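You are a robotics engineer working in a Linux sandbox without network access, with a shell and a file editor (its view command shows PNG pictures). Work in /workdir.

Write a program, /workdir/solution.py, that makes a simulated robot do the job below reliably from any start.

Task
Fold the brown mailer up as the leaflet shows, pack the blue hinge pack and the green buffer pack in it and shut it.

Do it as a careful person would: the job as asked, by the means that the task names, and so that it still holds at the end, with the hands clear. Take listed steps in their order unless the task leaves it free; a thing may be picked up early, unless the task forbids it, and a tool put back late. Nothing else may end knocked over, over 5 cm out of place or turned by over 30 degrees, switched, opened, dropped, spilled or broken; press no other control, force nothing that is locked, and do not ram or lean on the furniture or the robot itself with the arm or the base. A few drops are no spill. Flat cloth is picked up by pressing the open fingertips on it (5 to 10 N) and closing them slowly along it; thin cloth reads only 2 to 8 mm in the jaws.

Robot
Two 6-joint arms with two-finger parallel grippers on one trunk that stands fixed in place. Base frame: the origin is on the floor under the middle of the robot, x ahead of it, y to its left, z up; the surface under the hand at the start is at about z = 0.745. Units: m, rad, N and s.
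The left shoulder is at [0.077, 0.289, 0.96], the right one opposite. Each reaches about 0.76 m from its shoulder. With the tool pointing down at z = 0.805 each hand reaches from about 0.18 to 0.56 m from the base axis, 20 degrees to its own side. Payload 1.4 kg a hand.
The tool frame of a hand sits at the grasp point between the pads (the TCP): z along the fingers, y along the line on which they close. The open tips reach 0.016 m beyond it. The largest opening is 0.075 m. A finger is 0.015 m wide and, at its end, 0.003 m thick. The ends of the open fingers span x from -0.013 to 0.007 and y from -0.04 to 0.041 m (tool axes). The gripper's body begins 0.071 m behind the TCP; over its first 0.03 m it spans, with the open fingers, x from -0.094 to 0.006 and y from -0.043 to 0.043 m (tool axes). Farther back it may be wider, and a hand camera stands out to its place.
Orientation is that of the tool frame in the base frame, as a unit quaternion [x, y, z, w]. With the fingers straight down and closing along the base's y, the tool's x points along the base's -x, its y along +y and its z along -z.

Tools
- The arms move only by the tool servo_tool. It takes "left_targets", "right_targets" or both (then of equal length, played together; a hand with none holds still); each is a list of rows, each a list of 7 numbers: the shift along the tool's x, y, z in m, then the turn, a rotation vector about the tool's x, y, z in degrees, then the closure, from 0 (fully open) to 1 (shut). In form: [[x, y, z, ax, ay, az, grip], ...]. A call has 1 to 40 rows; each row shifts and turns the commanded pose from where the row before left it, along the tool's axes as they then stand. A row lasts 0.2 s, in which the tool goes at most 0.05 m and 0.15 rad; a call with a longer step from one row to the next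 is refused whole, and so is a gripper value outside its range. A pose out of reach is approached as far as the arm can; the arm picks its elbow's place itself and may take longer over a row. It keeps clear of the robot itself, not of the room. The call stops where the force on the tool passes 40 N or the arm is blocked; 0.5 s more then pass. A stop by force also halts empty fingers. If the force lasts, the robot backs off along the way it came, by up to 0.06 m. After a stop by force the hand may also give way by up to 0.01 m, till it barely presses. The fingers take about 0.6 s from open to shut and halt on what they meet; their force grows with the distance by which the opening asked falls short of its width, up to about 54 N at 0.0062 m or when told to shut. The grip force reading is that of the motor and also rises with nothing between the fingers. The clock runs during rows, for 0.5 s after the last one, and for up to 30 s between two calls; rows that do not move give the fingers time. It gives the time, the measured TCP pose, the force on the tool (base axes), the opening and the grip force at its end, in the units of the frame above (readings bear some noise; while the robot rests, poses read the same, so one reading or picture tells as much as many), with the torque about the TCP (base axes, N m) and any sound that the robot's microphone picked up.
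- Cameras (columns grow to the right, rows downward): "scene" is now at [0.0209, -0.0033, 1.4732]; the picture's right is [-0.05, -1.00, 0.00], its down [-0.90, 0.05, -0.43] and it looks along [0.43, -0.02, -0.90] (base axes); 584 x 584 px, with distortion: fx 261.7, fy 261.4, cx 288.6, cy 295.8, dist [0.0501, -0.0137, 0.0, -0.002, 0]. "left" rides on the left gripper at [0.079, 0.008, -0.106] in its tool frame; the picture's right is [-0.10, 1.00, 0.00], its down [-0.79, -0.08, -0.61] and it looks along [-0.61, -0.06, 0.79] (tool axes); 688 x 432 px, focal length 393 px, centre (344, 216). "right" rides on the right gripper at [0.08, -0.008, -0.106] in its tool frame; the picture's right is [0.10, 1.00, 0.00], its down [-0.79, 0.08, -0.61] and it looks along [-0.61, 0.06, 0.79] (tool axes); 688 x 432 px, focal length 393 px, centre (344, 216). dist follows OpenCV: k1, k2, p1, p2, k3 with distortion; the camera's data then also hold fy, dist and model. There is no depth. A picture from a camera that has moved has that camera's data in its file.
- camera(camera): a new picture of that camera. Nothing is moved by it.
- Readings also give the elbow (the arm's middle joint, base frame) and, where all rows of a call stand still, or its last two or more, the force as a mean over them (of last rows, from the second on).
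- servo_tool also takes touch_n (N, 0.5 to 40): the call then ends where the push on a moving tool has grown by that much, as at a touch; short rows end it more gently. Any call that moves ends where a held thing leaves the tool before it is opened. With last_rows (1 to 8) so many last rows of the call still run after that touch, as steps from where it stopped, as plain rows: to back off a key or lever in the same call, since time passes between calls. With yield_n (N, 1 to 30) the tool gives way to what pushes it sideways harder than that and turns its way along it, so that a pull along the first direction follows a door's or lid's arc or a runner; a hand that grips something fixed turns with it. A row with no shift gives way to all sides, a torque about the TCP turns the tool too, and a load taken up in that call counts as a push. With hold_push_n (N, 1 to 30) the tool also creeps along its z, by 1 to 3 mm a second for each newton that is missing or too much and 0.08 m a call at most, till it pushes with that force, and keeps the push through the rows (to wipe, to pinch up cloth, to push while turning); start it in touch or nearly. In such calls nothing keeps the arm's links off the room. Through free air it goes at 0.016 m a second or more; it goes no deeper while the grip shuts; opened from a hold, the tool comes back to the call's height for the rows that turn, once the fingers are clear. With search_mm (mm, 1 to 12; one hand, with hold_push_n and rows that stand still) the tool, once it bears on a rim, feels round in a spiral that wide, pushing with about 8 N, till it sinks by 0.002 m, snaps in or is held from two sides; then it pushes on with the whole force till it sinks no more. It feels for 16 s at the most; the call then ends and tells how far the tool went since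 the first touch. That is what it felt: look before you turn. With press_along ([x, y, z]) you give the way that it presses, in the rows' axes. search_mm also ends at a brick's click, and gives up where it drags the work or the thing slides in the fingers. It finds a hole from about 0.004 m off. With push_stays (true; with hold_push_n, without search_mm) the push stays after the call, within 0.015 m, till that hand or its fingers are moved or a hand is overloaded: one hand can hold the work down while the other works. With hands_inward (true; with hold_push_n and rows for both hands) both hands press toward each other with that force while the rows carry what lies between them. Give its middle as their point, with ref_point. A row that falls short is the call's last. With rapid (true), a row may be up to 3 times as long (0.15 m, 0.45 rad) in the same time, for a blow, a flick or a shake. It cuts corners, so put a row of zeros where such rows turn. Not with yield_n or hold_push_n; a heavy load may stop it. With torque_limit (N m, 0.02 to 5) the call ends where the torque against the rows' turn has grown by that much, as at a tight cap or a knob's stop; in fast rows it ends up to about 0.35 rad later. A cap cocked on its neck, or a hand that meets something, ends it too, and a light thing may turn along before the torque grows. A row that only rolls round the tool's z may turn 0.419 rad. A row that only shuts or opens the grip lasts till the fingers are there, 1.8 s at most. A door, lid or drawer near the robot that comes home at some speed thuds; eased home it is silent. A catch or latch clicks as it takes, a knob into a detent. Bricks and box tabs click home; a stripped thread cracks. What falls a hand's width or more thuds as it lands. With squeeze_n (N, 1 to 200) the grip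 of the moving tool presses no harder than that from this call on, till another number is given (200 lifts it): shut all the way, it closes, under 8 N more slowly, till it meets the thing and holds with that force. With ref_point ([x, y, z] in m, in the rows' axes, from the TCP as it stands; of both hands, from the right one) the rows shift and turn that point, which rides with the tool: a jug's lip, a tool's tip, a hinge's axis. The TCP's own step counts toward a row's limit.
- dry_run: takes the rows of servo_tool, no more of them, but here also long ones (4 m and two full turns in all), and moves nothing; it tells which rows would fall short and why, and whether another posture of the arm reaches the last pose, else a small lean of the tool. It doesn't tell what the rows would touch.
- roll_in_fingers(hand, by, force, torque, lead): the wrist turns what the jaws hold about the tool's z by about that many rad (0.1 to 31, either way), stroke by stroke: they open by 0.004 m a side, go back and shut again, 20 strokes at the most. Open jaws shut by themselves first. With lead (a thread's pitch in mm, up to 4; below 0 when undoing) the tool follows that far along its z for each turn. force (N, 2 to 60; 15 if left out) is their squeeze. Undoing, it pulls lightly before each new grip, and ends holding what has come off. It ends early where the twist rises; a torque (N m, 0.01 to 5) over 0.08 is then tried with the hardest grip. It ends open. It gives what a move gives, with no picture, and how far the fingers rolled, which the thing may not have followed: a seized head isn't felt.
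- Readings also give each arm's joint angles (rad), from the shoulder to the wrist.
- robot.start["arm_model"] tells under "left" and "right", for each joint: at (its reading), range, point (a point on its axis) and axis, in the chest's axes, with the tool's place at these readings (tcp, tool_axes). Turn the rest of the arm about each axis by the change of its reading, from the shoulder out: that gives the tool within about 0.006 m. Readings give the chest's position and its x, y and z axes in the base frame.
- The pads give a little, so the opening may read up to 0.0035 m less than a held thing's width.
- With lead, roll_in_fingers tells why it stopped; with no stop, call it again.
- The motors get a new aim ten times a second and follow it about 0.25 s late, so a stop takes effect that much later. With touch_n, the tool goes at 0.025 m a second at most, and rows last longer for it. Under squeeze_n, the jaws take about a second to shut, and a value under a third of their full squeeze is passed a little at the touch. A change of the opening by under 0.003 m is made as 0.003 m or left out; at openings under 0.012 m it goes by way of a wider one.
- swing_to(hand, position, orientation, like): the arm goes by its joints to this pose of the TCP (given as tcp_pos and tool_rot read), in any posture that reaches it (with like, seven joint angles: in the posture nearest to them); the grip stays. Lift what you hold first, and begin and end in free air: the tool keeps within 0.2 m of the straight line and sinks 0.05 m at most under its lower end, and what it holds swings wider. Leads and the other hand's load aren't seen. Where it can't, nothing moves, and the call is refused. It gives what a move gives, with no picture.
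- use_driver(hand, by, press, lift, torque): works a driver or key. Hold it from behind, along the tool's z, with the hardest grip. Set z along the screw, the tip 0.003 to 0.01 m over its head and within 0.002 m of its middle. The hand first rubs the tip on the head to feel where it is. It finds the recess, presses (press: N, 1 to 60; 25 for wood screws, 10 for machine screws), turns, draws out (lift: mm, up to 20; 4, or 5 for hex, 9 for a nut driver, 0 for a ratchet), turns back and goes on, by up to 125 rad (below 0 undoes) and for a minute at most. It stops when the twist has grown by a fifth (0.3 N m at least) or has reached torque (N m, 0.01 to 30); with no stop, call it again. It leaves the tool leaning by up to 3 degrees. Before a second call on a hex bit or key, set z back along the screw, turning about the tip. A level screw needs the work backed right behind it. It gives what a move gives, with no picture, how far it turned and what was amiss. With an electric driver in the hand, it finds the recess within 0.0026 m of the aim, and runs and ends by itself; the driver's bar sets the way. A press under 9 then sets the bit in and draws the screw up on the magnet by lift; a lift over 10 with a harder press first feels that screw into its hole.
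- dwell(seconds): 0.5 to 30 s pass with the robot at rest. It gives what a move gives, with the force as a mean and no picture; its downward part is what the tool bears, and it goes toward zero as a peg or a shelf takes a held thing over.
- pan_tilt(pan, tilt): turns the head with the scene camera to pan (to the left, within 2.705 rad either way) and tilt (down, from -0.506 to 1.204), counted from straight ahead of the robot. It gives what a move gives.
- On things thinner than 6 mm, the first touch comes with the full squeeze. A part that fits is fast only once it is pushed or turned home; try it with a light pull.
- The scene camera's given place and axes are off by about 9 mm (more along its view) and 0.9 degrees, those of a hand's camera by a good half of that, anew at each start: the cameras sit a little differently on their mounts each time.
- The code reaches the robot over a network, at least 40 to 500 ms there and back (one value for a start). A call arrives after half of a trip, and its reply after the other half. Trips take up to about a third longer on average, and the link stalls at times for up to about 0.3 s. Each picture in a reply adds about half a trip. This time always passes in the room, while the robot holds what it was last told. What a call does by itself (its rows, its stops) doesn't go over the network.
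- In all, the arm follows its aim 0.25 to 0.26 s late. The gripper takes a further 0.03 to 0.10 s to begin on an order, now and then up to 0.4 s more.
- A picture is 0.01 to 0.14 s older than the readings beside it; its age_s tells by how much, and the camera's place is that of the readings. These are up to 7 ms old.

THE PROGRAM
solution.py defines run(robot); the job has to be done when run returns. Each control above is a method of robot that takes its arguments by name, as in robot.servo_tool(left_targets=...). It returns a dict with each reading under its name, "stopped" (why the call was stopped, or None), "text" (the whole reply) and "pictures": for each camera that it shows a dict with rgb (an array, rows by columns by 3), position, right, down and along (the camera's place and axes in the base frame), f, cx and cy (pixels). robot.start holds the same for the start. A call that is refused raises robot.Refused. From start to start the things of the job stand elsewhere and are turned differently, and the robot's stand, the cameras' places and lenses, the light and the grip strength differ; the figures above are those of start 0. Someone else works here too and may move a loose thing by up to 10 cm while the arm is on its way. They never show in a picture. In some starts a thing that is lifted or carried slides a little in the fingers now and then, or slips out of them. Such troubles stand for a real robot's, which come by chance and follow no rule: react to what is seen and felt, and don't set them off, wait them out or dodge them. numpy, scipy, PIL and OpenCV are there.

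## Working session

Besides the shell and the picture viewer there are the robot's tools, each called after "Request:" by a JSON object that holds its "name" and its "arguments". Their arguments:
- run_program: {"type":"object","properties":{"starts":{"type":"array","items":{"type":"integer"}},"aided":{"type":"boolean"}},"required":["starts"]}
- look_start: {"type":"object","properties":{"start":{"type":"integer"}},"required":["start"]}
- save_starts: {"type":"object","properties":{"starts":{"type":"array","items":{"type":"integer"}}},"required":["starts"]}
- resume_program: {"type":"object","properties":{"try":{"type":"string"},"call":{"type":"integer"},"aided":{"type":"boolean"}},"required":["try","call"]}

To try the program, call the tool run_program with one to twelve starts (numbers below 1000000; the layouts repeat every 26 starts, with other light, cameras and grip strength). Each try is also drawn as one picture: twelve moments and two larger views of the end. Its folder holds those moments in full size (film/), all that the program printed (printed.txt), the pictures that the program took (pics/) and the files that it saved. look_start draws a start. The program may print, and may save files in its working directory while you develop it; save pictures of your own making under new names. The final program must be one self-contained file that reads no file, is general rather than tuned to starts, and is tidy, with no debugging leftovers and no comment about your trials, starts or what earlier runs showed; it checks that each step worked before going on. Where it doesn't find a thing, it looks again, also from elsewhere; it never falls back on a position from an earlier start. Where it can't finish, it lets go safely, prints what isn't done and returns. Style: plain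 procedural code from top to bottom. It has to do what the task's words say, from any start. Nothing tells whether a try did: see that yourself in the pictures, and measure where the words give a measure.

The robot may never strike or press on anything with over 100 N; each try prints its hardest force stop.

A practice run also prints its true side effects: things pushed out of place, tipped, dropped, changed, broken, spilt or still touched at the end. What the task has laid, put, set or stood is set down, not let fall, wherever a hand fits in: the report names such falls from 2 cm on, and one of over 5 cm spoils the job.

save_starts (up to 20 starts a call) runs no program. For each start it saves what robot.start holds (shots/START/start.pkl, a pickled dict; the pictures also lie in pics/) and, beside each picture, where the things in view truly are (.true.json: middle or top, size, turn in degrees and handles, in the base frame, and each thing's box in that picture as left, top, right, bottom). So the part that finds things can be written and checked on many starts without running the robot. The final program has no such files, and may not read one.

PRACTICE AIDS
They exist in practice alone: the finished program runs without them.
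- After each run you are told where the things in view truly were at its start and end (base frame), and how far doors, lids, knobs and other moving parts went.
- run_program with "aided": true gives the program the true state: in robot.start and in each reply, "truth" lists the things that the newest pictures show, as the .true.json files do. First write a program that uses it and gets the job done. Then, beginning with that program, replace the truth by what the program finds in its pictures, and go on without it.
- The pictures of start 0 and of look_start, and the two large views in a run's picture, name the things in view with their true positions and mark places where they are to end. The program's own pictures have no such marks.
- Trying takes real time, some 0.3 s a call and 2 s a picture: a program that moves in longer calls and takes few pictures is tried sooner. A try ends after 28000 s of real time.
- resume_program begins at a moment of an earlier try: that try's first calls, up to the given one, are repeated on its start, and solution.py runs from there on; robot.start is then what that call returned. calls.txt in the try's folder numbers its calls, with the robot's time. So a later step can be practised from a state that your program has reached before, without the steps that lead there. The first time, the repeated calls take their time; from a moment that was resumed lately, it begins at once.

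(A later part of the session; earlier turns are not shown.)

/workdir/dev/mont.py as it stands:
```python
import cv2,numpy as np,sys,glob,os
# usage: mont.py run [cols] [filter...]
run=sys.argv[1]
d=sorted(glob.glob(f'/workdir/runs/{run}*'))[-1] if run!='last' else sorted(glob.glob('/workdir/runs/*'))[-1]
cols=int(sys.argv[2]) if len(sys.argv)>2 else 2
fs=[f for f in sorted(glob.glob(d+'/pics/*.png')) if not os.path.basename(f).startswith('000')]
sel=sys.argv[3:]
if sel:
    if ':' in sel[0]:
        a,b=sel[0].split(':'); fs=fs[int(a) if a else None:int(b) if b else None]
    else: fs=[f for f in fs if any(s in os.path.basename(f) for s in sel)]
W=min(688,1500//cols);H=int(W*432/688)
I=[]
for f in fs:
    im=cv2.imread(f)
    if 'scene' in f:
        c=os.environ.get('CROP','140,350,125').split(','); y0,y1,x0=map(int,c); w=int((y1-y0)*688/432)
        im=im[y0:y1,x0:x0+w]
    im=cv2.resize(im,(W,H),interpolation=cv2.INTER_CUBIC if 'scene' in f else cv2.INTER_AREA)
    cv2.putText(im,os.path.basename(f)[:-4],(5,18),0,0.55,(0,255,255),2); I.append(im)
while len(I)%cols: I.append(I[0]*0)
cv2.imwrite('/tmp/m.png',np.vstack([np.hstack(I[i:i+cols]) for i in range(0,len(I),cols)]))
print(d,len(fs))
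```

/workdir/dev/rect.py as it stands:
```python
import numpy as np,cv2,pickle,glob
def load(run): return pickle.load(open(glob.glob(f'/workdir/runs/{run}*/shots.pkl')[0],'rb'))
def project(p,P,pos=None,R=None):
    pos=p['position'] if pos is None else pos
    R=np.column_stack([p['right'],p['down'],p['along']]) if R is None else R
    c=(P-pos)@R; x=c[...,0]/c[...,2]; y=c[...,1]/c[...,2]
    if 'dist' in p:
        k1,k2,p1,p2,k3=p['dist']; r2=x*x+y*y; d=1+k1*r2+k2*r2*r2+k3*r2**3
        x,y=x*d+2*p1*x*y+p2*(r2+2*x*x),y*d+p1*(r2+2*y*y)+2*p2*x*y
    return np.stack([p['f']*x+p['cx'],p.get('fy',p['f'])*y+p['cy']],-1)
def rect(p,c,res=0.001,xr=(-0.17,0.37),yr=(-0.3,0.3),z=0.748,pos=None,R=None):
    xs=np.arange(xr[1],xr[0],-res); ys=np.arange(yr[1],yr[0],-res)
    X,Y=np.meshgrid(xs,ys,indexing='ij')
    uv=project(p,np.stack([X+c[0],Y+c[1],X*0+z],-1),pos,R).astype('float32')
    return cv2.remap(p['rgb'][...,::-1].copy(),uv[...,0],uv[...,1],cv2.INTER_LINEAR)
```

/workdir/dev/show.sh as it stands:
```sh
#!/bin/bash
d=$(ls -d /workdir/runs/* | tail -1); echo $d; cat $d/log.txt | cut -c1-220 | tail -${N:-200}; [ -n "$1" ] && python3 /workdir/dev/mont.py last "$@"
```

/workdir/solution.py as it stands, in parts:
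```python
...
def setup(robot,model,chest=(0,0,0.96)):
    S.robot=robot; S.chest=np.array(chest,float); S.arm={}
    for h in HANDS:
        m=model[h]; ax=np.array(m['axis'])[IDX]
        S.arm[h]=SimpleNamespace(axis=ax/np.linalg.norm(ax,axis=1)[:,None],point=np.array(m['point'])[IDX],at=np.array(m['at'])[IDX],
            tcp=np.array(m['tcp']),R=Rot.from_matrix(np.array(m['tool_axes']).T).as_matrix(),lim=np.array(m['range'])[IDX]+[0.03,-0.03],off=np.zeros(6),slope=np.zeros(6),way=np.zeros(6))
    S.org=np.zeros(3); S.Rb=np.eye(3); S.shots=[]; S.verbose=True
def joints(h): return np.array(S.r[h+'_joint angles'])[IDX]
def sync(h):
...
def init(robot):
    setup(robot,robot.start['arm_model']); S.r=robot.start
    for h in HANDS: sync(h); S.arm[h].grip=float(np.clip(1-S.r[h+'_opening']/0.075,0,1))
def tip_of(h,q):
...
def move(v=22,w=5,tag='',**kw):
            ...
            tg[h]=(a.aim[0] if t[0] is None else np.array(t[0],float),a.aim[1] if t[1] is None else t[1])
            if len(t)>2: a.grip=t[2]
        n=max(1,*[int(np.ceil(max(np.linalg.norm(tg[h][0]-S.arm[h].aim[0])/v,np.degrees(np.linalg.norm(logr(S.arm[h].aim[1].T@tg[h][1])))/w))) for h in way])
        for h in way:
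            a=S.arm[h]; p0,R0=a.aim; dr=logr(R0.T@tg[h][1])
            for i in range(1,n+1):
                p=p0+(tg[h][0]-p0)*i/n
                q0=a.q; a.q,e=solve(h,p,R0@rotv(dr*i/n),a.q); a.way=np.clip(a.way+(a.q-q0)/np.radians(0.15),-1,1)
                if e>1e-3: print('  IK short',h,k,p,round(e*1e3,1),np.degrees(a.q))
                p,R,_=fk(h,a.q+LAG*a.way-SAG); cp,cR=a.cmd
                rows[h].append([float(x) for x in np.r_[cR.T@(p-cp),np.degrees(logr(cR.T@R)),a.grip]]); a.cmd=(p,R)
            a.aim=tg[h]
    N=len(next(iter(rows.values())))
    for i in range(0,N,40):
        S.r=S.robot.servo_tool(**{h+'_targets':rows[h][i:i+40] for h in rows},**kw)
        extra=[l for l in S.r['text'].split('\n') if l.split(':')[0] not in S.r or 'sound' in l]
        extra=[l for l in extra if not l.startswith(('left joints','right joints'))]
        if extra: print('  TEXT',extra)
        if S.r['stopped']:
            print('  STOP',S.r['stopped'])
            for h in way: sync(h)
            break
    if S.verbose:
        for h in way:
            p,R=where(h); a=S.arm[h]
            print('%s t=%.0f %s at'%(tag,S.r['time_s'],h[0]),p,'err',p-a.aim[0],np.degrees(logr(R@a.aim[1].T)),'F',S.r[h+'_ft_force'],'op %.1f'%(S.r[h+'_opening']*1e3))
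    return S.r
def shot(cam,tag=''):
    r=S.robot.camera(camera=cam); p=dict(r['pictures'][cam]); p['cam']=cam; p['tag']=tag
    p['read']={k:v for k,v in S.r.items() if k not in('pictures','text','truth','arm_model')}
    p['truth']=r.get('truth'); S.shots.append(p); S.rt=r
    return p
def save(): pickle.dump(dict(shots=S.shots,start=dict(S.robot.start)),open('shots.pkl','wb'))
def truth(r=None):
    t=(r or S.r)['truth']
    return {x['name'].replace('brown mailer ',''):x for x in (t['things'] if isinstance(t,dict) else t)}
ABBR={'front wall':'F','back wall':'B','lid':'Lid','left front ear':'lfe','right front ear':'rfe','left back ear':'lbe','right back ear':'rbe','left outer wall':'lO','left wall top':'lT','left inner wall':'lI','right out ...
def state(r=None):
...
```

View /tmp/m.png

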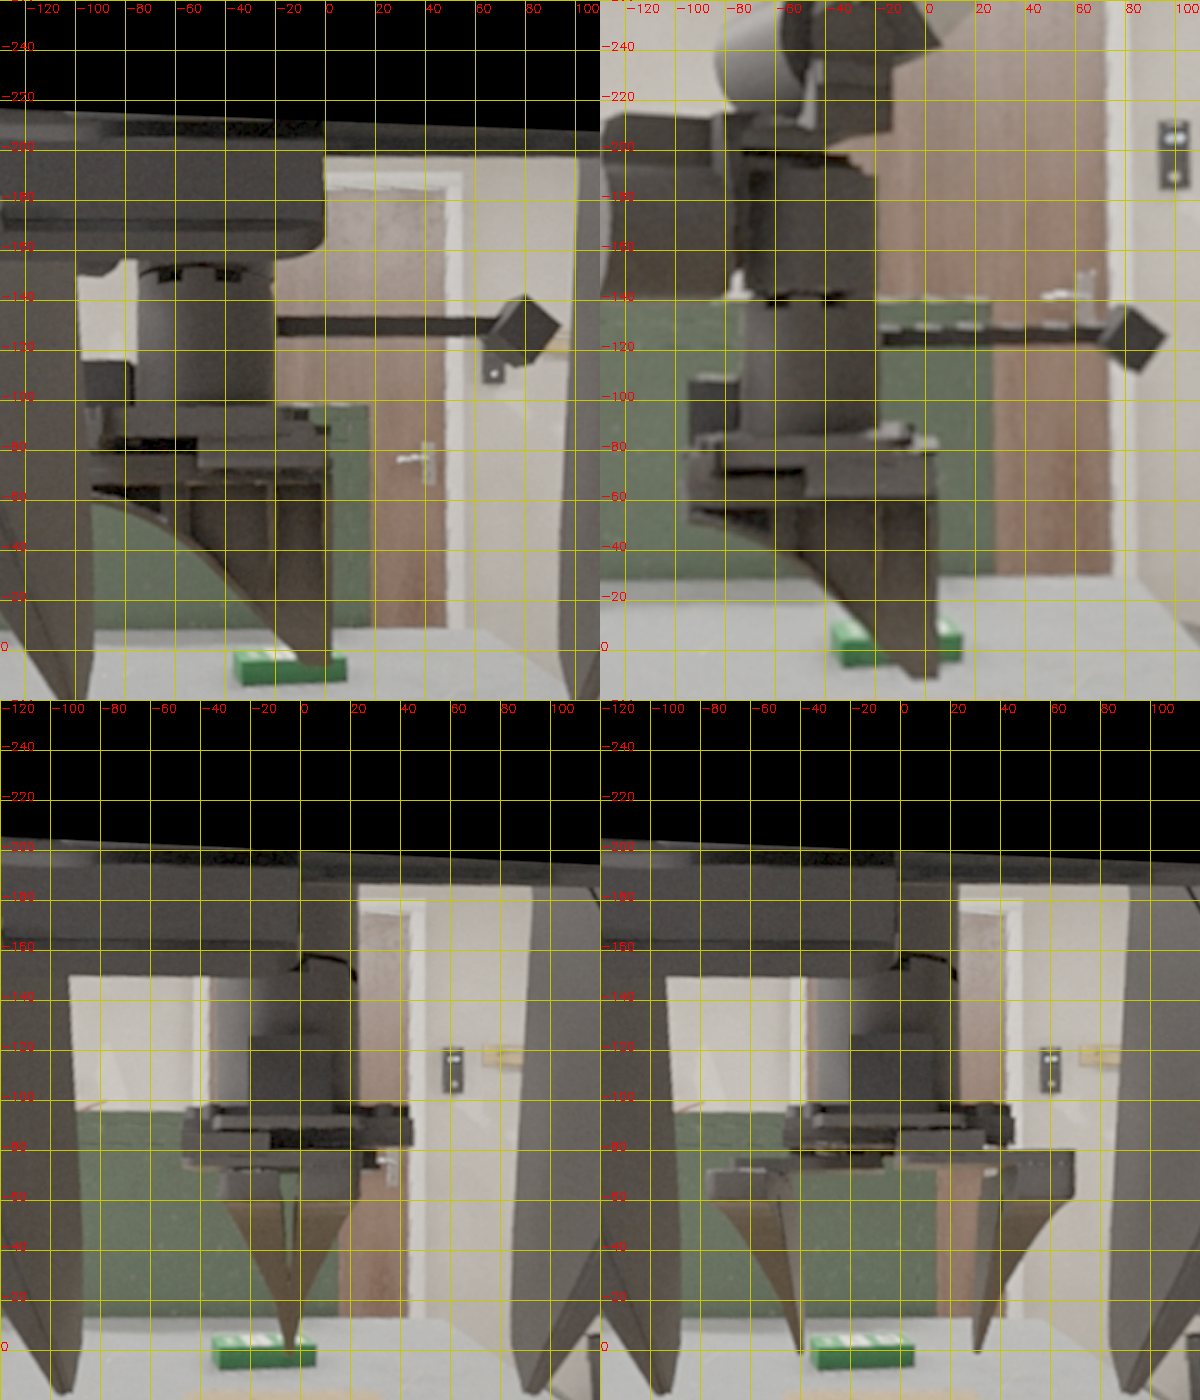

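```bash
cd /workdir; cat > dev/lib2.py <<'EOF'
import numpy as np, cv2, pickle
from types import SimpleNamespace
from scipy.spatial.transform import Rotation as Rot
np.set_printoptions(precision=1,suppress=True,linewidth=200)
QMID=np.array([0.7,0.9,1.5,0.8,1.5,0.3]); LAG=np.radians([0.36,0.75,0.48,0.35,0.37,0.33]); SAG=np.radians([0,0.1,0.03,0,0,0]); PLAY=np.radians([0.15,0,0,0,0,0])
KQ=np.array([80,80,80,10,10,10.])
HANDS=('left','right'); SIDE={'left':1,'right':-1}; OTHER={'left':'right','right':'left'}; IDX=[0,1,3,4,5,6]; TIP=0.016
S=SimpleNamespace()
def rotv(v): return cv2.Rodrigues(np.asarray(v,float))[0]
def logr(R): return Rot.from_matrix(R).as_rotvec()
def rx(a): return rotv([np.radians(a),0,0])
def ry(a): return rotv([0,np.radians(a),0])
def rz(a): return rotv([0,0,np.radians(a)])
def sin(a): return np.sin(np.radians(a))
def cos(a): return np.cos(np.radians(a))
def V(*a): return np.array(a,float)
DOWN=np.diag([-1.,1,-1])
def att(az,lean,turn=0):
    """Tool turned by `turn` about the vertical, then leant so that it points towards azimuth az."""
    return rz(az)@ry(-lean)@rz(turn-az)@DOWN
MIR=np.diag([1.,-1,1])
def fk(h,q,pts=False):
    m=S.arm[h]; R=np.eye(3); t=S.chest.copy(); P=[];A=[]
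    for a,p,d in zip(m.axis,m.point,q-m.at):
        P.append(R@p+t);A.append(R@a); r=rotv(a*d); t=R@(p-r@p)+t; R=R@r
    Rt=R@m.R; pos=R@m.tcp+t+TIP*Rt[:,2]; A=np.array(A)
    if pts: return np.array(P),A
    return pos,Rt,np.vstack([np.cross(A,pos-np.array(P)).T,A.T])
def ik(h,p,R,q):
    q=q.copy(); L=S.arm[h].lim
    for it in range(60):
        pp,RR,J=fk(h,q); e=np.r_[p-pp,0.2*logr(R@RR.T)]
        if np.linalg.norm(e)<5e-5: break
        J[3:]*=0.2; d=J.T@np.linalg.solve(J@J.T+2e-5*np.eye(6),e)
        q=np.clip(q+d*min(1,0.3/np.abs(d).max()),L[:,0],L[:,1])
    return q,np.linalg.norm(e)
def setup(robot,model,chest=(0,0,0.96)):
    S.robot=robot; S.chest=np.array(chest,float); S.arm={}
    for h in HANDS:
        m=model[h]; ax=np.array(m['axis'])[IDX]
        S.arm[h]=SimpleNamespace(axis=ax/np.linalg.norm(ax,axis=1)[:,None],point=np.array(m['point'])[IDX],at=np.array(m['at'])[IDX],
            tcp=np.array(m['tcp']),R=Rot.from_matrix(np.array(m['tool_axes']).T).as_matrix(),lim=np.array(m['range'])[IDX]+[0.03,-0.03],off=np.zeros(6),slope=np.zeros(6),way=np.zeros(6),dz=0)
    S.org=np.zeros(3); S.Rb=np.eye(3); S.shots=[]; S.verbose=True; S.hist=[]; S.ang={}
def joints(h): return np.array(S.r[h+'_joint angles'])[IDX]
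def sync(h):
    a=S.arm[h]; a.q=joints(h); a.qc=a.q.copy(); a.cmd=fk(h,a.q)[:2]; a.way*=0; a.aim=where(h); a.F=np.zeros(3)
def init(robot,model=None):
    setup(robot,model or robot.start['arm_model']); S.r=robot.start
    for h in HANDS: sync(h); S.arm[h].grip=float(np.clip(1-S.r[h+'_opening']/0.075,0,1))
def tip_of(h,q):
    a=S.arm[h]; p,R,_=fk(h,q+a.off+a.slope*(q-QMID)); return S.Rb.T@(p-S.org)*1e3-[0,0,a.dz],S.Rb.T@R
def where(h): return tip_of(h,joints(h)-PLAY*S.arm[h].way)
def rebase():
    for h in HANDS: S.arm[h].aim=tip_of(h,S.arm[h].q)
def solve(h,p,R,q):
    a=S.arm[h]
    o=a.off+a.slope*(q-QMID); q,e=ik(h,S.org+S.Rb@(p+[0,0,a.dz])*1e-3,S.Rb@R,q+o); return q-a.off-a.slope*(q-o-QMID),e
def W(p=None,R=None,g=None,F=(0,0,0)): return (p,R,g,np.array(F,float))
def M(h,w):
    """A waypoint written for the left hand, mirrored for the right."""
    if h=='left': return w
    if isinstance(w,list): return [M(h,x) for x in w]
    p,R,g,F=w
    return (None if p is None else MIR@np.array(p,float),None if R is None else MIR@R@MIR,g,MIR@F)
def go(h,w,**kw): return move(**{h:M(h,w)},**kw)
def move(v=22,w=5,tag='',**kw):
    way={h:kw.pop(h) for h in HANDS if h in kw}
    way={h:(x if isinstance(x,list) else [x]) for h,x in way.items()}
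    rows={h:[] for h in way}
    for k in range(max(len(x) for x in way.values())):
        tg={}
        for h in way:
            a=S.arm[h]; t=way[h][min(k,len(way[h])-1)]
            tg[h]=(a.aim[0] if t[0] is None else np.array(t[0],float),a.aim[1] if t[1] is None else t[1],a.grip if t[2] is None else t[2],t[3])
        n=max(1,*[int(np.ceil(max(np.linalg.norm(tg[h][0]-S.arm[h].aim[0])/v,np.linalg.norm(tg[h][3]-S.arm[h].F)/4,np.degrees(np.linalg.norm(logr(S.arm[h].aim[1].T@tg[h][1])))/w))) for h in way])
        for h in way:
            a=S.arm[h]; p0,R0=a.aim; dr=logr(R0.T@tg[h][1])
            for i in range(1,n+1):
                p=p0+(tg[h][0]-p0)*i/n; F=a.F+(tg[h][3]-a.F)*i/n; g=a.grip+(tg[h][2]-a.grip)*i/n
                a.q,e=solve(h,p,R0@rotv(dr*i/n),a.q)
                if e>1e-3: print('  IK short',h,k,p,round(e*1e3,1),np.degrees(a.q))
                qc=a.q+fk(h,a.q)[2][:3].T@(S.Rb@F)/KQ
                a.way=np.clip(a.way+(qc-a.qc)/np.radians(0.15),-1,1); a.qc=qc
                p,R,_=fk(h,qc+LAG*a.way-SAG); cp,cR=a.cmd
                rows[h].append([float(x) for x in np.r_[cR.T@(p-TIP*R[:,2]-cp+TIP*cR[:,2]),np.degrees(logr(cR.T@R)),np.clip(g,0,1)]]); a.cmd=(p,R)
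            a.aim=tg[h][:2]; a.grip=tg[h][2]; a.F=tg[h][3]
    N=len(next(iter(rows.values())))
    for i in range(0,N,40):
        S.r=S.robot.servo_tool(**{h+'_targets':rows[h][i:i+40] for h in rows},**kw)
        extra=[l for l in S.r['text'].split('\n') if l.split(':')[0] not in S.r or 'sound' in l]
        extra=[l for l in extra if l and not l.startswith(('left joints','right joints'))]
        if extra: print('  TEXT',extra)
        if S.r['stopped']:
            print('  STOP',S.r['stopped'])
            for h in way: sync(h)
            break
    record(tag)
    if S.verbose or tag:
        for h in way:
            p,R=where(h); a=S.arm[h]
            print('#%d %s t=%.0f %s at'%(len(S.hist)-1,tag,S.r['time_s'],h[0]),p,'err',p-a.aim[0],'%.1f'%np.degrees(np.linalg.norm(logr(R@a.aim[1].T))),'F',S.r[h+'_ft_force'],'op %.1f'%(S.r[h+'_opening']*1e3))
        state()
    return S.r
def dwell(s):
    S.r=S.robot.dwell(seconds=s); record('dwell')
# ---- development aids
def record(tag):
    T=truth() if 'truth' in S.r else {}
    for n in T:
        if 'now' in T[n]: S.ang[ABBR.get(n,n)]=T[n]['now']
    S.seen=[ABBR.get(n,n) for n in T]
    if 'brown mailer' in T: S.box=(np.array(T['brown mailer']['centre']),T['brown mailer']['yaw']+90,T['brown mailer']['tilt'])
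    S.hist.append(dict(tag=tag,ang=dict(S.ang),box=getattr(S,'box',None),org=S.org.copy(),Rb=S.Rb.copy(),hand={h:(where(h),S.r[h+'_opening']*1e3,fk(h,joints(h)+S.arm[h].off,True)) for h in HANDS}))
def shot(cam,tag=''):
    r=S.robot.camera(camera=cam); p=dict(r['pictures'][cam]); p['cam']=cam; p['tag']=tag
    p['read']={k:v for k,v in S.r.items() if k not in('pictures','text','truth','arm_model')}
    p['truth']=r.get('truth'); S.shots.append(p)
    if 'truth' in r: S.r['truth']=r['truth']
    record('shot'); p['hist']=S.hist[-1]
    return p
def save(): pickle.dump(dict(shots=S.shots,start=dict(S.robot.start),hist=S.hist),open('shots.pkl','wb'))
def truth(r=None):
    t=(r or S.r)['truth']
    return {x['name'].replace('brown mailer ',''):x for x in (t['things'] if isinstance(t,dict) else t)}
ABBR={'front wall':'F','back wall':'B','lid':'Lid','tuck flap':'Tuck','left front ear':'lfe','right front ear':'rfe','left back ear':'lbe','right back ear':'rbe','left outer wall':'lO','left wall top':'lT','left inner wall':'lI','right outer wall':'rO','right wall top':'rT','right inner wall':'rI','left lid wing':'lW','right lid wing':'rW'}
def state():
    if not hasattr(S,'box'): return
    s='box %s yaw %.1f tilt %s '%(S.Rb.T@(S.box[0]-S.org)*1e3,S.box[1]-np.degrees(logr(S.Rb)[2]),S.box[2])
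    print('     >>',s+' '.join('%s%s=%.0f'%(n,'' if n in S.seen else '?',a) for n,a in sorted(S.ang.items()) if abs(a)>0.7))
def locate():
    S.org=np.r_[S.box[0][:2],0.745]; S.Rb=rz(S.box[1]); rebase()
def cal2():
    S.arm['left'].off=np.radians([-0.1, -0.32, 0.73, -0.54, 0.84, 3.7]); S.arm['left'].slope=np.radians([-0.16, -0.53, -0.61, -0.84, -0.1, -0.03])
    S.arm['right'].off=np.radians([0.8, -2.13, 2.9, -3.06, 0.67, 1.95]); S.arm['right'].slope=np.radians([0.76, -0.48, -1.38, -1.31, -0.11, -0.1]); S.arm['right'].dz=3
    S.org=np.array([0.375,-0.025,0.745]); rebase()
_log=open('log.txt','w')
def print(*a):
    _log.write(' '.join(str(x) for x in a)+'\n'); _log.flush()
def run(robot):
    try: main(robot)
    finally: save()
EOF
cat > dev/viz.py <<'EOF'
import numpy as np,cv2,pickle,glob,sys
def rotv(v): return cv2.Rodrigues(np.asarray(v,float))[0]
def sym(p): return p+[(x,-y) for x,y in p[::-1]]
PAN={'base':(None,(0,0),(0,0),sym([(-66.5,108),(66.5,108)])),
 'F':('base',(-66.5,0),(0,1),sym([(-134,105),(-66.5,105)])),'B':('base',(66.5,0),(0,-1),sym([(66.5,105),(135,105)])),
 'Lid':('B',(135,0),(0,-1),sym([(135,97),(263,97)])),'Tuck':('Lid',(263,0),(0,-1),sym([(263,93),(303,93),(315,89),(322,81),(324,72)]))}
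for c,s in (('l',1),('r',-1)):
    m=lambda P:[(x,s*y) for x,y in P]; ear=[(70,105),(70,161),(74,165),(117,165),(130,142),(132,105)]
    PAN[c+'fe']=('F',(0,s*105),(s,0),m([(-x,y) for x,y in ear])); PAN[c+'be']=('B',(0,s*105),(s,0),m(ear))
    PAN[c+'O']=('base',(0,s*108),(s,0),m([(-68,108),(-68,176),(68,176),(68,108)])); PAN[c+'T']=(c+'O',(0,s*176),(s,0),m([(-64,176),(-64,183),(64,183),(64,176)]))
    PAN[c+'I']=(c+'T',(0,s*183),(s,0),m([(-64,183),(-61.5,248),(61.5,248),(64,183)]))
    PAN[c+'W']=('Lid',(0,s*97),(s,0),m([(136,97),(146,122),(160,136),(175,146),(187,152),(200,155),(238,155),(256,97)]))
def panels(ang):
    T={};out={}
    for n,(par,piv,ax,poly) in PAN.items():
        R,t=T[par] if par else (np.eye(3),np.array([0,0,1.5])); r=rotv(np.r_[ax,0]*np.radians(ang.get(n,0))); p=np.r_[piv,0.]
        T[n]=(R@r,R@(p-r@p)+t); out[n]=np.c_[poly,np.zeros(len(poly))]@T[n][0].T+T[n][1]
    return out
def boxp(x,y,z): return np.array([(a,b,c) for a in x for b in y for c in z],float)
def cyl(a,b,r):
    d=np.array(b,float)-a; d/=np.linalg.norm(d); u=np.cross(d,[.3,.5,.8]); u/=np.linalg.norm(u); v=np.cross(d,u)
    return np.array([np.array(e)+r*(np.cos(t)*u+np.sin(t)*v) for e in (a,b) for t in np.arange(0,6.28,.52)])
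def gripper(op):
    G=[]; L=[(0,-7,3),(-25,-25,8),(-45,-45,15),(-56,-62,20),(-66,-94,26),(-83,-94,27)]
    for s in (1,-1):
        for (z0,x0,t0),(z1,x1,t1) in zip(L,L[1:]): G.append(np.vstack([boxp((x0,6),(s*op/2,s*(op/2+t0)),(z0,)),boxp((x1,6),(s*op/2,s*(op/2+t1)),(z1,))]))
    return G+[boxp((-94,6),(-45,45),(-83,-103)),cyl((-44,0,-103),(-44,0,-210),30),boxp((-15,75),(-5,5),(-128,-136)),boxp((68,96),(-20,20),(-116,-146))]
def scene(H):
    O=[]; c,yaw,_=H['box']; R=H['Rb'].T@rotv([0,0,np.radians(yaw)]); t=H['Rb'].T@(c-H['org'])*1e3; t[2]=0
    for n,P in panels(H['ang']).items(): O.append((P@R.T+t,(90,150,200)))
    w=lambda P:(np.array(P)-H['org'])@H['Rb']*1e3
    for h,((p,Rh),op,(P,A)) in H['hand'].items():
        col=(200,90,40) if h=='left' else (60,60,200); P=w(P); A=A@H['Rb']
        O+=[(g@Rh.T+p,col) for g in gripper(op)]
        wc=p+Rh@[-44,0,-182]; d=(P[4]-wc)/np.linalg.norm(P[4]-wc)
        O+=[(cyl(wc+d*30,wc+d*88,31),col),(cyl(P[3]-A[3]*35,P[3]+A[3]*35,31),col),(cyl(P[3],P[2],28),col)]
    O.append((w(boxp((0,.16),(-.35,.35),(.83,.866))),(90,90,90)))
    return O
VIEWS={'front':([0,-1,0],[0,0,-1]),'left':([-1,0,0],[0,0,-1]),'top':([0,-1,0],[-1,0,0])}
def draw(H,title='',k=0.9,Wd=480,Ht=330):
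    O=scene(H); ims=[]
    for n,(r,d) in VIEWS.items():
        A=np.array([r,d],float); im=np.full((Ht,Wd,3),255,'uint8'); c=np.array([Wd/2,Ht-20 if n!='top' else Ht/2+20]); dep=np.cross(r,d)
        if n!='top': cv2.line(im,(0,Ht-20),(Wd,Ht-20),(0,0,0),1)
        for P,col in sorted(O,key=lambda o:-(o[0]@dep).mean()):
            hull=cv2.convexHull(((P@A.T*k+c)*8).astype('int32')); o=im.copy(); cv2.fillConvexPoly(o,hull,col,cv2.LINE_AA,3)
            im=cv2.addWeighted(o,.3,im,.7,0); cv2.polylines(im,[hull],True,tuple(int(x*.6) for x in col),1,cv2.LINE_AA,3)
        cv2.putText(im,title+' '+n,(4,14),0,.45,(0,0,0),1); cv2.rectangle(im,(0,0),(Wd-1,Ht-1),(0,0,0)); ims.append(im)
    return np.hstack(ims)
if __name__=='__main__':
    d=sorted(glob.glob('/workdir/runs/'+('' if sys.argv[1]=='last' else sys.argv[1])+'*'))[-1]; H=pickle.load(open(d+'/shots.pkl','rb'))['hist']
    cv2.imwrite('/tmp/m.png',np.vstack([draw(H[int(i)],'#%s %s'%(i,H[int(i)]['tag'])) for i in sys.argv[2:]]))
EOF
cat > dev/e8.py <<'EOF'
def hold(h,x,y,R=att(-90,30),F=10):
    go(h,[W((x,y,80),R,1),W((x,y,12))]); go(h,[W((x,y,3)),W((x,y,3),F=(0,0,-F))],v=4,tag='hold')
def touch(h,p,R,f):
    """p: place of the fingertip, f: tool middle relative to it. Returns the table's height."""
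    go(h,W(V(p[0],p[1],8)+f,R),v=8); z=8
    while z>-10:
        z-=2; go(h,W(V(p[0],p[1],z)+f))
        if where(h)[0][2]-S.arm[h].aim[0][2]>1.2 and S.r[h+'_ft_force'][2]>2: break
    return where(h)[0][2]-f[2]
def lift_ear(h,x):
    R=att(-90,22); f=R[:,1]*37.5*np.sign(R[2,1]); P=lambda y,z:V(x,y,z)+f
    go(h,W(P(176,60),R,0)); z0=touch(h,(x,176),R,f)
    go(h,[W(P(176,z0+1)),W(P(151,z0+.5))],v=3)
    go(h,[W(P(105+46*cos(a),z0+56*sin(a))) for a in range(8,49,8)],tag='ear z0=%.1f'%z0)
    go(h,W(P(176,60)),v=10,tag='free'); return z0
def main(robot):
    init(robot); cal2(); S.verbose=False
    move(left=W([0,250,150],DOWN,0),right=W([0,-250,150],DOWN,1)); shot('scene')
    hold('right',-30,40,att(-70,35)); locate()
    z0=lift_ear('left',100)
    R=att(-90,52)
    go('left',[W((108,190,60),R,1),W((108,180,z0+4))])
    go('left',W((108,122,z0+4)),v=6,tag='under')
    B=lambda a,y,r=45,d=4.5:V(66.5+r*cos(a)+d*sin(a),y,1.5+r*sin(a)-d*cos(a))
    go('left',W(B(20,118)),v=6,tag='20')
    go('left',W(B(25,100)),v=6,tag='25')
    go('left',W(B(45,95),att(-95,50)),tag='45')
    go('left',W(B(70,90,50),att(-105,45)),tag='70'); shot('scene')
    go('left',W(B(90,80,55),att(-115,40)),tag='90'); shot('scene')
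    for a in (105,120,135,150):
        go('left',W(B(a,70,55),att(-115,35)),tag=str(a)); shot('scene')
    dwell(10); state()
    go('left',[W(B(a,70,55)) for a in (135,120,105,90,75)]+[W(B(70,160,55)),W((100,250,150))],tag='free'); shot('scene'); state()
EOF
cat dev/lib2.py dev/e8.py > solution.py
```

```text
(no output)
```

Request:
{"name": "run_program", "arguments": {"starts": [2], "aided": true}}

```text
start 2: the program crashed; ended at 48 s after 33 calls; force stops 0; side effects: spares mailer is still touched; picture: runs/016_start2/film.png
truly, at the start (base frame, m): brown mailer middle [0.375, -0.025, 0.746], turned -90.0 degrees; blue hinge pack middle [0.44, 0.312, 0.755], turned 83.0 degrees; brown mailer inside top [0.379, -0.025, 0.748], turned -90.0 degrees; green buffer pack middle [0.389, -0.379, 0.754], turned -79.0 degrees; brown mailer left front ear middle [0.276, 0.11, 0.746], turned to -0.0 degrees (shut 90.0, open 0.0); brown mailer right front ear middle [0.276, -0.16, 0.746], turned to -0.0 degrees (shut 90.0, open 0.0); brown mailer front wall middle [0.275, -0.025, 0.746], turned to 0.0 degrees (shut 90.0, open 0.0); brown mailer left outer wall middle [0.375, 0.117, 0.746], turned to 0.0 degrees (shut 90.0, open 0.0); brown mailer right outer wall middle [0.375, -0.167, 0.746], turned to 0.0 degrees (shut 90.0, open 0.0); brown mailer right wall top middle [0.375, -0.205, 0.746], turned to 0.0 degrees (shut 90.0, open 0.0); brown mailer left wall top middle [0.375, 0.155, 0.746], turned to 0.0 degrees (shut 90.0, open 0.0); brown mailer right inner wall middle [0.375, -0.242, 0.746], turned to 0.0 degrees (shut 90.0, open 0.0); brown mailer left inner wall middle [0.375, 0.192, 0.746], turned to 0.0 degrees (shut 90.0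, open 0.0); brown mailer right back ear middle [0.474, -0.16, 0.746], turned to 0.0 degrees (shut 90.0, open 0.0); brown mailer left back ear middle [0.474, 0.11, 0.746], turned to 0.0 degrees (shut 90.0, open 0.0); brown mailer back wall middle [0.476, -0.025, 0.746], turned to -0.0 degrees (shut 90.0, open 0.0)
truly, at the end (base frame, m): brown mailer middle [0.377, -0.026, 0.746], turned -91.0 degrees; blue hinge pack middle [0.44, 0.312, 0.755], turned 83.0 degrees; brown mailer inside top [0.381, -0.026, 0.748], turned -91.0 degrees; green buffer pack middle [0.389, -0.379, 0.754], turned -79.0 degrees; brown mailer left outer wall middle [0.379, 0.117, 0.746], turned to 0.0 degrees (shut 90.0, open 0.0); brown mailer front wall middle [0.276, -0.024, 0.747], turned to 0.0 degrees (shut 90.0, open 0.0); brown mailer right outer wall middle [0.374, -0.168, 0.747], turned to 0.0 degrees (shut 90.0, open 0.0); brown mailer left back ear middle [0.478, 0.108, 0.747], turned to -0.0 degrees (shut 90.0, open 0.0); brown mailer right front ear middle [0.275, -0.159, 0.747], turned to 0.0 degrees (shut 90.0, open 0.0); brown mailer left wall top middle [0.38, 0.154, 0.747], turned to 0.0 degrees (shut 90.0, open 0.0); brown mailer back wall middle [0.477, -0.027, 0.746], turned to -0.0 degrees (shut 90.0, open 0.0); brown mailer right wall top middle [0.374, -0.206, 0.747], turned to -0.0 degrees (shut 90.0, open 0.0); brown mailer left front ear middle [0.28, 0.111, 0.747], turned to 0.0 degrees (shut 90.0, open 0.0); brown mailer left inner wall middle [0.38, 0.191, 0.747], turned to -0.0 degrees (shut 90.0, open 0.0); brown mailer right back ear middle [0.474, -0.162, 0.747], turned to 0.0 degrees (shut 90.0, open 0.0); brown mailer right inner wall middle [0.373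, -0.242, 0.747], turned to -0.0 degrees (shut 90.0, open 0.0)
truly, parts that move: brown mailer left front ear turns from 90 (shut) to 0 (open) degrees: -0 at the start, -0 to -0 on the way, 0 at the end; brown mailer right front ear turns from 90 (shut) to 0 (open) degrees: -0 at the start, -0 to -0 on the way, 0 at the end; brown mailer front wall turns from 90 (shut) to 0 (open) degrees: 0 at the start, 0 to 0 on the way, 0 at the end; brown mailer left outer wall turns from 90 (shut) to 0 (open) degrees: 0 at the start, 0 to 0 on the way, 0 at the end; brown mailer right outer wall turns from 90 (shut) to 0 (open) degrees: 0 at the start, 0 to 0 on the way, 0 at the end; brown mailer right wall top turns from 90 (shut) to 0 (open) degrees: 0 at the start, 0 to 0 on the way, -0 at the end; brown mailer left wall top turns from 90 (shut) to 0 (open) degrees: 0 at the start, 0 to 0 on the way, 0 at the end; brown mailer right inner wall turns from 90 (shut) to 0 (open) degrees: 0 at the start, 0 to 0 on the way, -0 at the end
Traceback (most recent call last):
  File "solution.py", line 140, in run
    try: main(robot)
         ~~~~^^^^^^^
  File "solution.py", line 174, in main
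    go('left',[W(B(a,70,55)) for a in (135,120,105,90,75)]+[W(B(70,160,55)),W((100,250,150))],tag='free'); shot('scene'); state()
    ~~^^^^^^^^^^^^^^^^^^^^^^^^^^^^^^^^^^^^^^^^^^^^^^^^^^^^^^^^^^^^^^^^^^^^^^^^^^^^^^^^^^^^^^^^^^^^^^^^^^^
  File "solution.py", line 65, in go
    def go(h,w,**kw): return move(**{h:M(h,w)},**kw)
                             ~~~~^^^^^^^^^^^^^^^^^^^
  File "solution.py", line 89, in move
    S.r=S.robot.servo_tool(**{h+'_targets':rows[h][i:i+40] for h in rows},**kw)
        ~~~~~~~~~~~~~~~~~~^^^^^^^^^^^^^^^^^^^^^^^^^^^^^^^^^^^^^^^^^^^^^^^^^^^^^
Refused: row 15 steps farther than a row can; nothing moved
```

```bash
cd /workdir; CROP=100,380,70 dev/show.sh 3
```

```text
/workdir/runs/016_start2
#3 hold t=8 r at [-32.7 -41.4   3.1] err [-2.7 -1.4  0.1] 0.5 F [-0.6, -2.7, 14.8] op 0.0
     >> box [0. 1. 1.] yaw 0.0 tilt 0 
#12 ear z0=-0.3 t=21 l at [102.2 103.7  53.9] err [ 2.2  2.7 -1.4] 0.7 F [0.2, -0.5, -0.6] op 75.1
     >> box [0. 0. 1.] yaw 0.0 tilt 0 
#13 free t=22 l at [ 99.5 141.6  72.4] err [-0.5  0.4 -1.7] 0.4 F [1.4, -0.6, -0.4] op 75.1
     >> box [0. 0. 1.] yaw 0.0 tilt 0 
#15 under t=27 l at [108.7 122.    3.2] err [ 0.7  0.  -0.5] 0.6 F [3.0, 0.2, -1.3] op 0.0
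     >> box [ 2. -2.  1.] yaw -1.0 tilt 0 
#16 20 t=28 l at [110.8 119.2  11. ] err [ 0.5  1.2 -1.7] 0.6 F [-0.6, 0.2, -1.0] op 0.0
     >> box [ 2. -2.  1.] yaw -1.0 tilt 0 
#17 25 t=30 l at [109.1 100.   15.4] err [-0.1  0.  -1.1] 0.3 F [2.8, 1.3, -1.7] op 0.0
     >> box [ 2. -2.  1.] yaw -1.0 tilt 0 
#18 45 t=30 l at [103.6  94.1  31.6] err [ 2.1 -0.9  1.5] 0.6 F [-3.3, 0.1, 0.3] op 0.0
     >> box [ 2. -2.  1.] yaw -1.0 tilt 0 
#19 70 t=32 l at [87.8 90.3 48.7] err [-0.   0.3  1.7] 0.5 F [-3.1, 0.8, 0.2] op 0.0
     >> box [ 2. -2.  1.] yaw -1.0 tilt 0 
#21 90 t=33 l at [70.2 79.5 57.3] err [-0.8 -0.5  0.8] 0.2 F [-2.4, 1.2, 0.9] op 0.0
     >> box [ 2. -2.  1.] yaw -1.0 tilt 0 
#23 105 t=34 l at [56.9 71.  56.8] err [0.3 1.  1. ] 0.4 F [3.8, -1.2, 1.3] op 0.0
     >> box [ 2. -2.  1.] yaw -1.0 tilt 0 
#25 120 t=35 l at [42.8 70.6 51. ] err [-0.1  0.6 -0.4] 0.3 F [3.7, -0.5, -0.6] op 0.0
     >> box [ 2. -2.  1.] yaw -1.0 tilt 0 
#27 135 t=36 l at [31.  70.1 43.5] err [ 0.2  0.1 -0.1] 0.3 F [2.9, -0.7, -0.4] op 0.0
     >> box [ 2. -2.  1.] yaw -1.0 tilt 0 
#29 150 t=37 l at [21.3 70.3 33. ] err [0.2 0.3 0.1] 0.4 F [3.7, -1.9, -0.3] op 0.0
     >> box [ 2. -2.  1.] yaw -1.0 tilt 0 
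     >> box [ 2. -2.  1.] yaw -1.0 tilt 0 
  IK short left 6 [ 94.  198.6  93.8] 5.6 [ 3.9 67.6 38.5 87.4 56.8 -3.9]
  IK short left 6 [ 95.5 211.4 107.8] 35.2 [ 2.4 68.8 32.6 87.4 57.1 -5.6]
  IK short left 6 [ 97.  224.3 121.9] 106.6 [ 0.9 73.3 17.6 87.4 57.5 -7.1]
  IK short left 6 [ 98.5 237.1 135.9] 97.4 [-0.6 77.6  5.5 87.4 57.9 -8.8]
  IK short left 6 [100. 250. 150.] 149.6 [ -2.1  68.   20.6  87.4  58.3 -10.4]
/workdir/runs/016_start2 7
```

View /tmp/m.png

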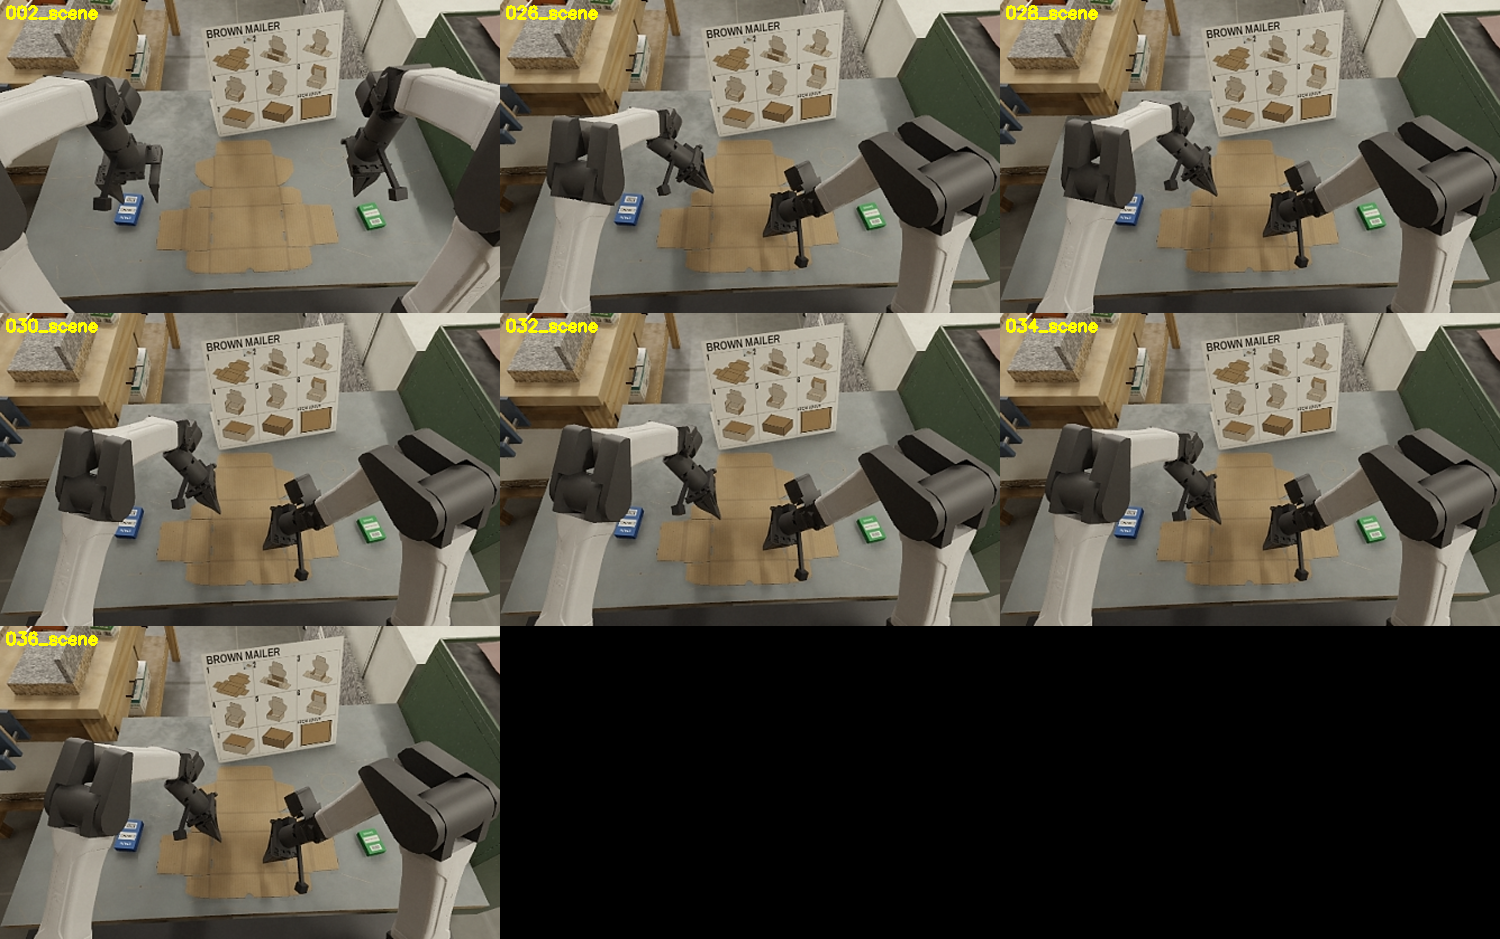

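```bash
cd /workdir; cat > /tmp/t.py <<'EOF'
import sys; sys.path.insert(0,'/workdir/dev')
from rect import *
from scipy.spatial.transform import Rotation as Rot
np.set_printoptions(precision=2,suppress=True,linewidth=200)
for run in ('011_start2','011_start7','006'):
    D=load(run); out=[]
    for h in ('left','right'):
        P=[p for p in D['shots'] if p['cam']==h]
        print(run,h,len(P),[round(p['read'][h+'_opening']*1e3,1) for p in P[:4]],P[0]['f'],P[0]['cx'],P[0]['cy'],list(P[0].keys()))
ims=[]
for n in range(0,26,2):
    s=pickle.load(open(f'shots/{n}/start.pkl','rb'))
    for h in ('left','right'):
        p=s['pictures'][h]; Rr=Rot.from_quat(s[h+'_tool_rot']).as_matrix(); R0=np.column_stack([p['right'],p['down'],p['along']])
        print(n,h,round(p['f'],1),p['rgb'].shape,Rr.T@(p['position']-s[h+'_tcp_pos'])*1e3,(Rr.T@R0)[:,2],p.get('dist'))
        im=p['rgb'][...,::-1].copy()
        for y in (-.039,.039):
            uv=project(p,np.array(s[h+'_tcp_pos'])+Rr@[.004,y,.016]); cv2.circle(im,tuple(int(v) for v in uv),3,(0,0,255),1)
        ims.append(im[120:260,190:500])
ims=ims[:24]; cv2.imwrite('/tmp/m.png',np.vstack([np.hstack(ims[i:i+4]) for i in range(0,24,4)]))
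EOF
python3 /tmp/t.py
```

```text
011_start2 left 33 [75.1, 0.0, 0.0, 0.0] 392.6 344.0 216.0 ['position', 'right', 'down', 'along', 'f', 'cx', 'cy', 'age_s', 'rgb', 'cam', 'tag', 'read', 'truth']
011_start2 right 33 [75.1, 0.0, 0.0, 0.0] 392.6 344.0 216.0 ['position', 'right', 'down', 'along', 'f', 'cx', 'cy', 'age_s', 'rgb', 'cam', 'tag', 'read', 'truth']
011_start7 left 33 [75.0, 0.0, 0.0, 0.0] 392.6 344.0 216.0 ['position', 'right', 'down', 'along', 'f', 'cx', 'cy', 'age_s', 'rgb', 'cam', 'tag', 'read', 'truth']
011_start7 right 33 [75.0, 0.0, 0.0, 0.0] 392.6 344.0 216.0 ['position', 'right', 'down', 'along', 'f', 'cx', 'cy', 'age_s', 'rgb', 'cam', 'tag', 'read', 'truth']
006 left 10 [0.0, 0.0, 0.0, 0.0] 392.6 344.0 216.0 ['position', 'right', 'down', 'along', 'f', 'cx', 'cy', 'age_s', 'rgb', 'cam', 'tag', 'read', 'truth']
006 right 10 [0.0, 0.0, 0.0, 0.0] 392.6 344.0 216.0 ['position', 'right', 'down', 'along', 'f', 'cx', 'cy', 'age_s', 'rgb', 'cam', 'tag', 'read', 'truth']
0 left 392.6 (432, 688, 3) [  79.36    7.55 -106.12] [-0.61 -0.06  0.79] None
0 right 392.6 (432, 688, 3) [  79.13   -6.89 -106.5 ] [-0.61  0.06  0.79] None
2 left 392.6 (432, 688, 3) [  79.76    7.71 -105.93] [-0.61 -0.06  0.79] None
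2 right 392.6 (432, 688, 3) [  78.83   -8.36 -106.34] [-0.61  0.06  0.79] None
4 left 392.6 (432, 688, 3) [  79.7     8.03 -106.15] [-0.61 -0.06  0.79] None
4 right 392.6 (432, 688, 3) [  78.97   -8.54 -106.34] [-0.61  0.06  0.79] None
6 left 392.6 (432, 688, 3) [  79.37    7.03 -105.84] [-0.61 -0.06  0.79] None
6 right 392.6 (432, 688, 3) [  79.01   -6.67 -106.27] [-0.61  0.06  0.79] None
8 left 392.6 (432, 688, 3) [  79.57    6.95 -106.26] [-0.61 -0.06  0.79] None
8 right 392.6 (432, 688, 3) [  79.29   -7.45 -105.82] [-0.61  0.06  0.79] None
10 left 392.6 (432, 688, 3) [  79.92    7.92 -105.85] [-0.61 -0.06  0.79] None
10 right 392.6 (432, 688, 3) [  79.4    -8.98 -106.11] [-0.61  0.06  0.79] None
12 left 392.6 (432, 688, 3) [  79.63    8.44 -105.89] [-0.61 -0.06  0.79] None
12 right 392.6 (432, 688, 3) [  79.27   -9.14 -105.94] [-0.61  0.06  0.79] None
14 left 392.6 (432, 688, 3) [  79.96    8.63 -105.97] [-0.61 -0.06  0.79] None
14 right 392.6 (432, 688, 3) [  79.4    -8.94 -106.25] [-0.61  0.06  0.79] None
16 left 392.6 (432, 688, 3) [  79.59    8.07 -105.92] [-0.61 -0.06  0.79] None
16 right 392.6 (432, 688, 3) [  79.84   -7.94 -106.27] [-0.61  0.06  0.79] None
18 left 392.6 (432, 688, 3) [  79.09    7.44 -105.92] [-0.61 -0.06  0.79] None
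18 right 392.6 (432, 688, 3) [  79.38   -7.16 -106.3 ] [-0.61  0.06  0.79] None
20 left 392.6 (432, 688, 3) [  78.86    8.25 -106.01] [-0.61 -0.06  0.79] None
20 right 392.6 (432, 688, 3) [  80.26   -7.75 -106.21] [-0.61  0.06  0.79] None
22 left 392.6 (432, 688, 3) [  79.29    8.27 -105.95] [-0.61 -0.06  0.79] None
22 right 392.6 (432, 688, 3) [  79.86   -8.41 -106.49] [-0.61  0.06  0.79] None
24 left 392.6 (432, 688, 3) [  78.96    7.84 -106.16] [-0.61 -0.06  0.79] None
24 right 392.6 (432, 688, 3) [  80.06   -7.22 -106.46] [-0.61  0.06  0.79] None
```

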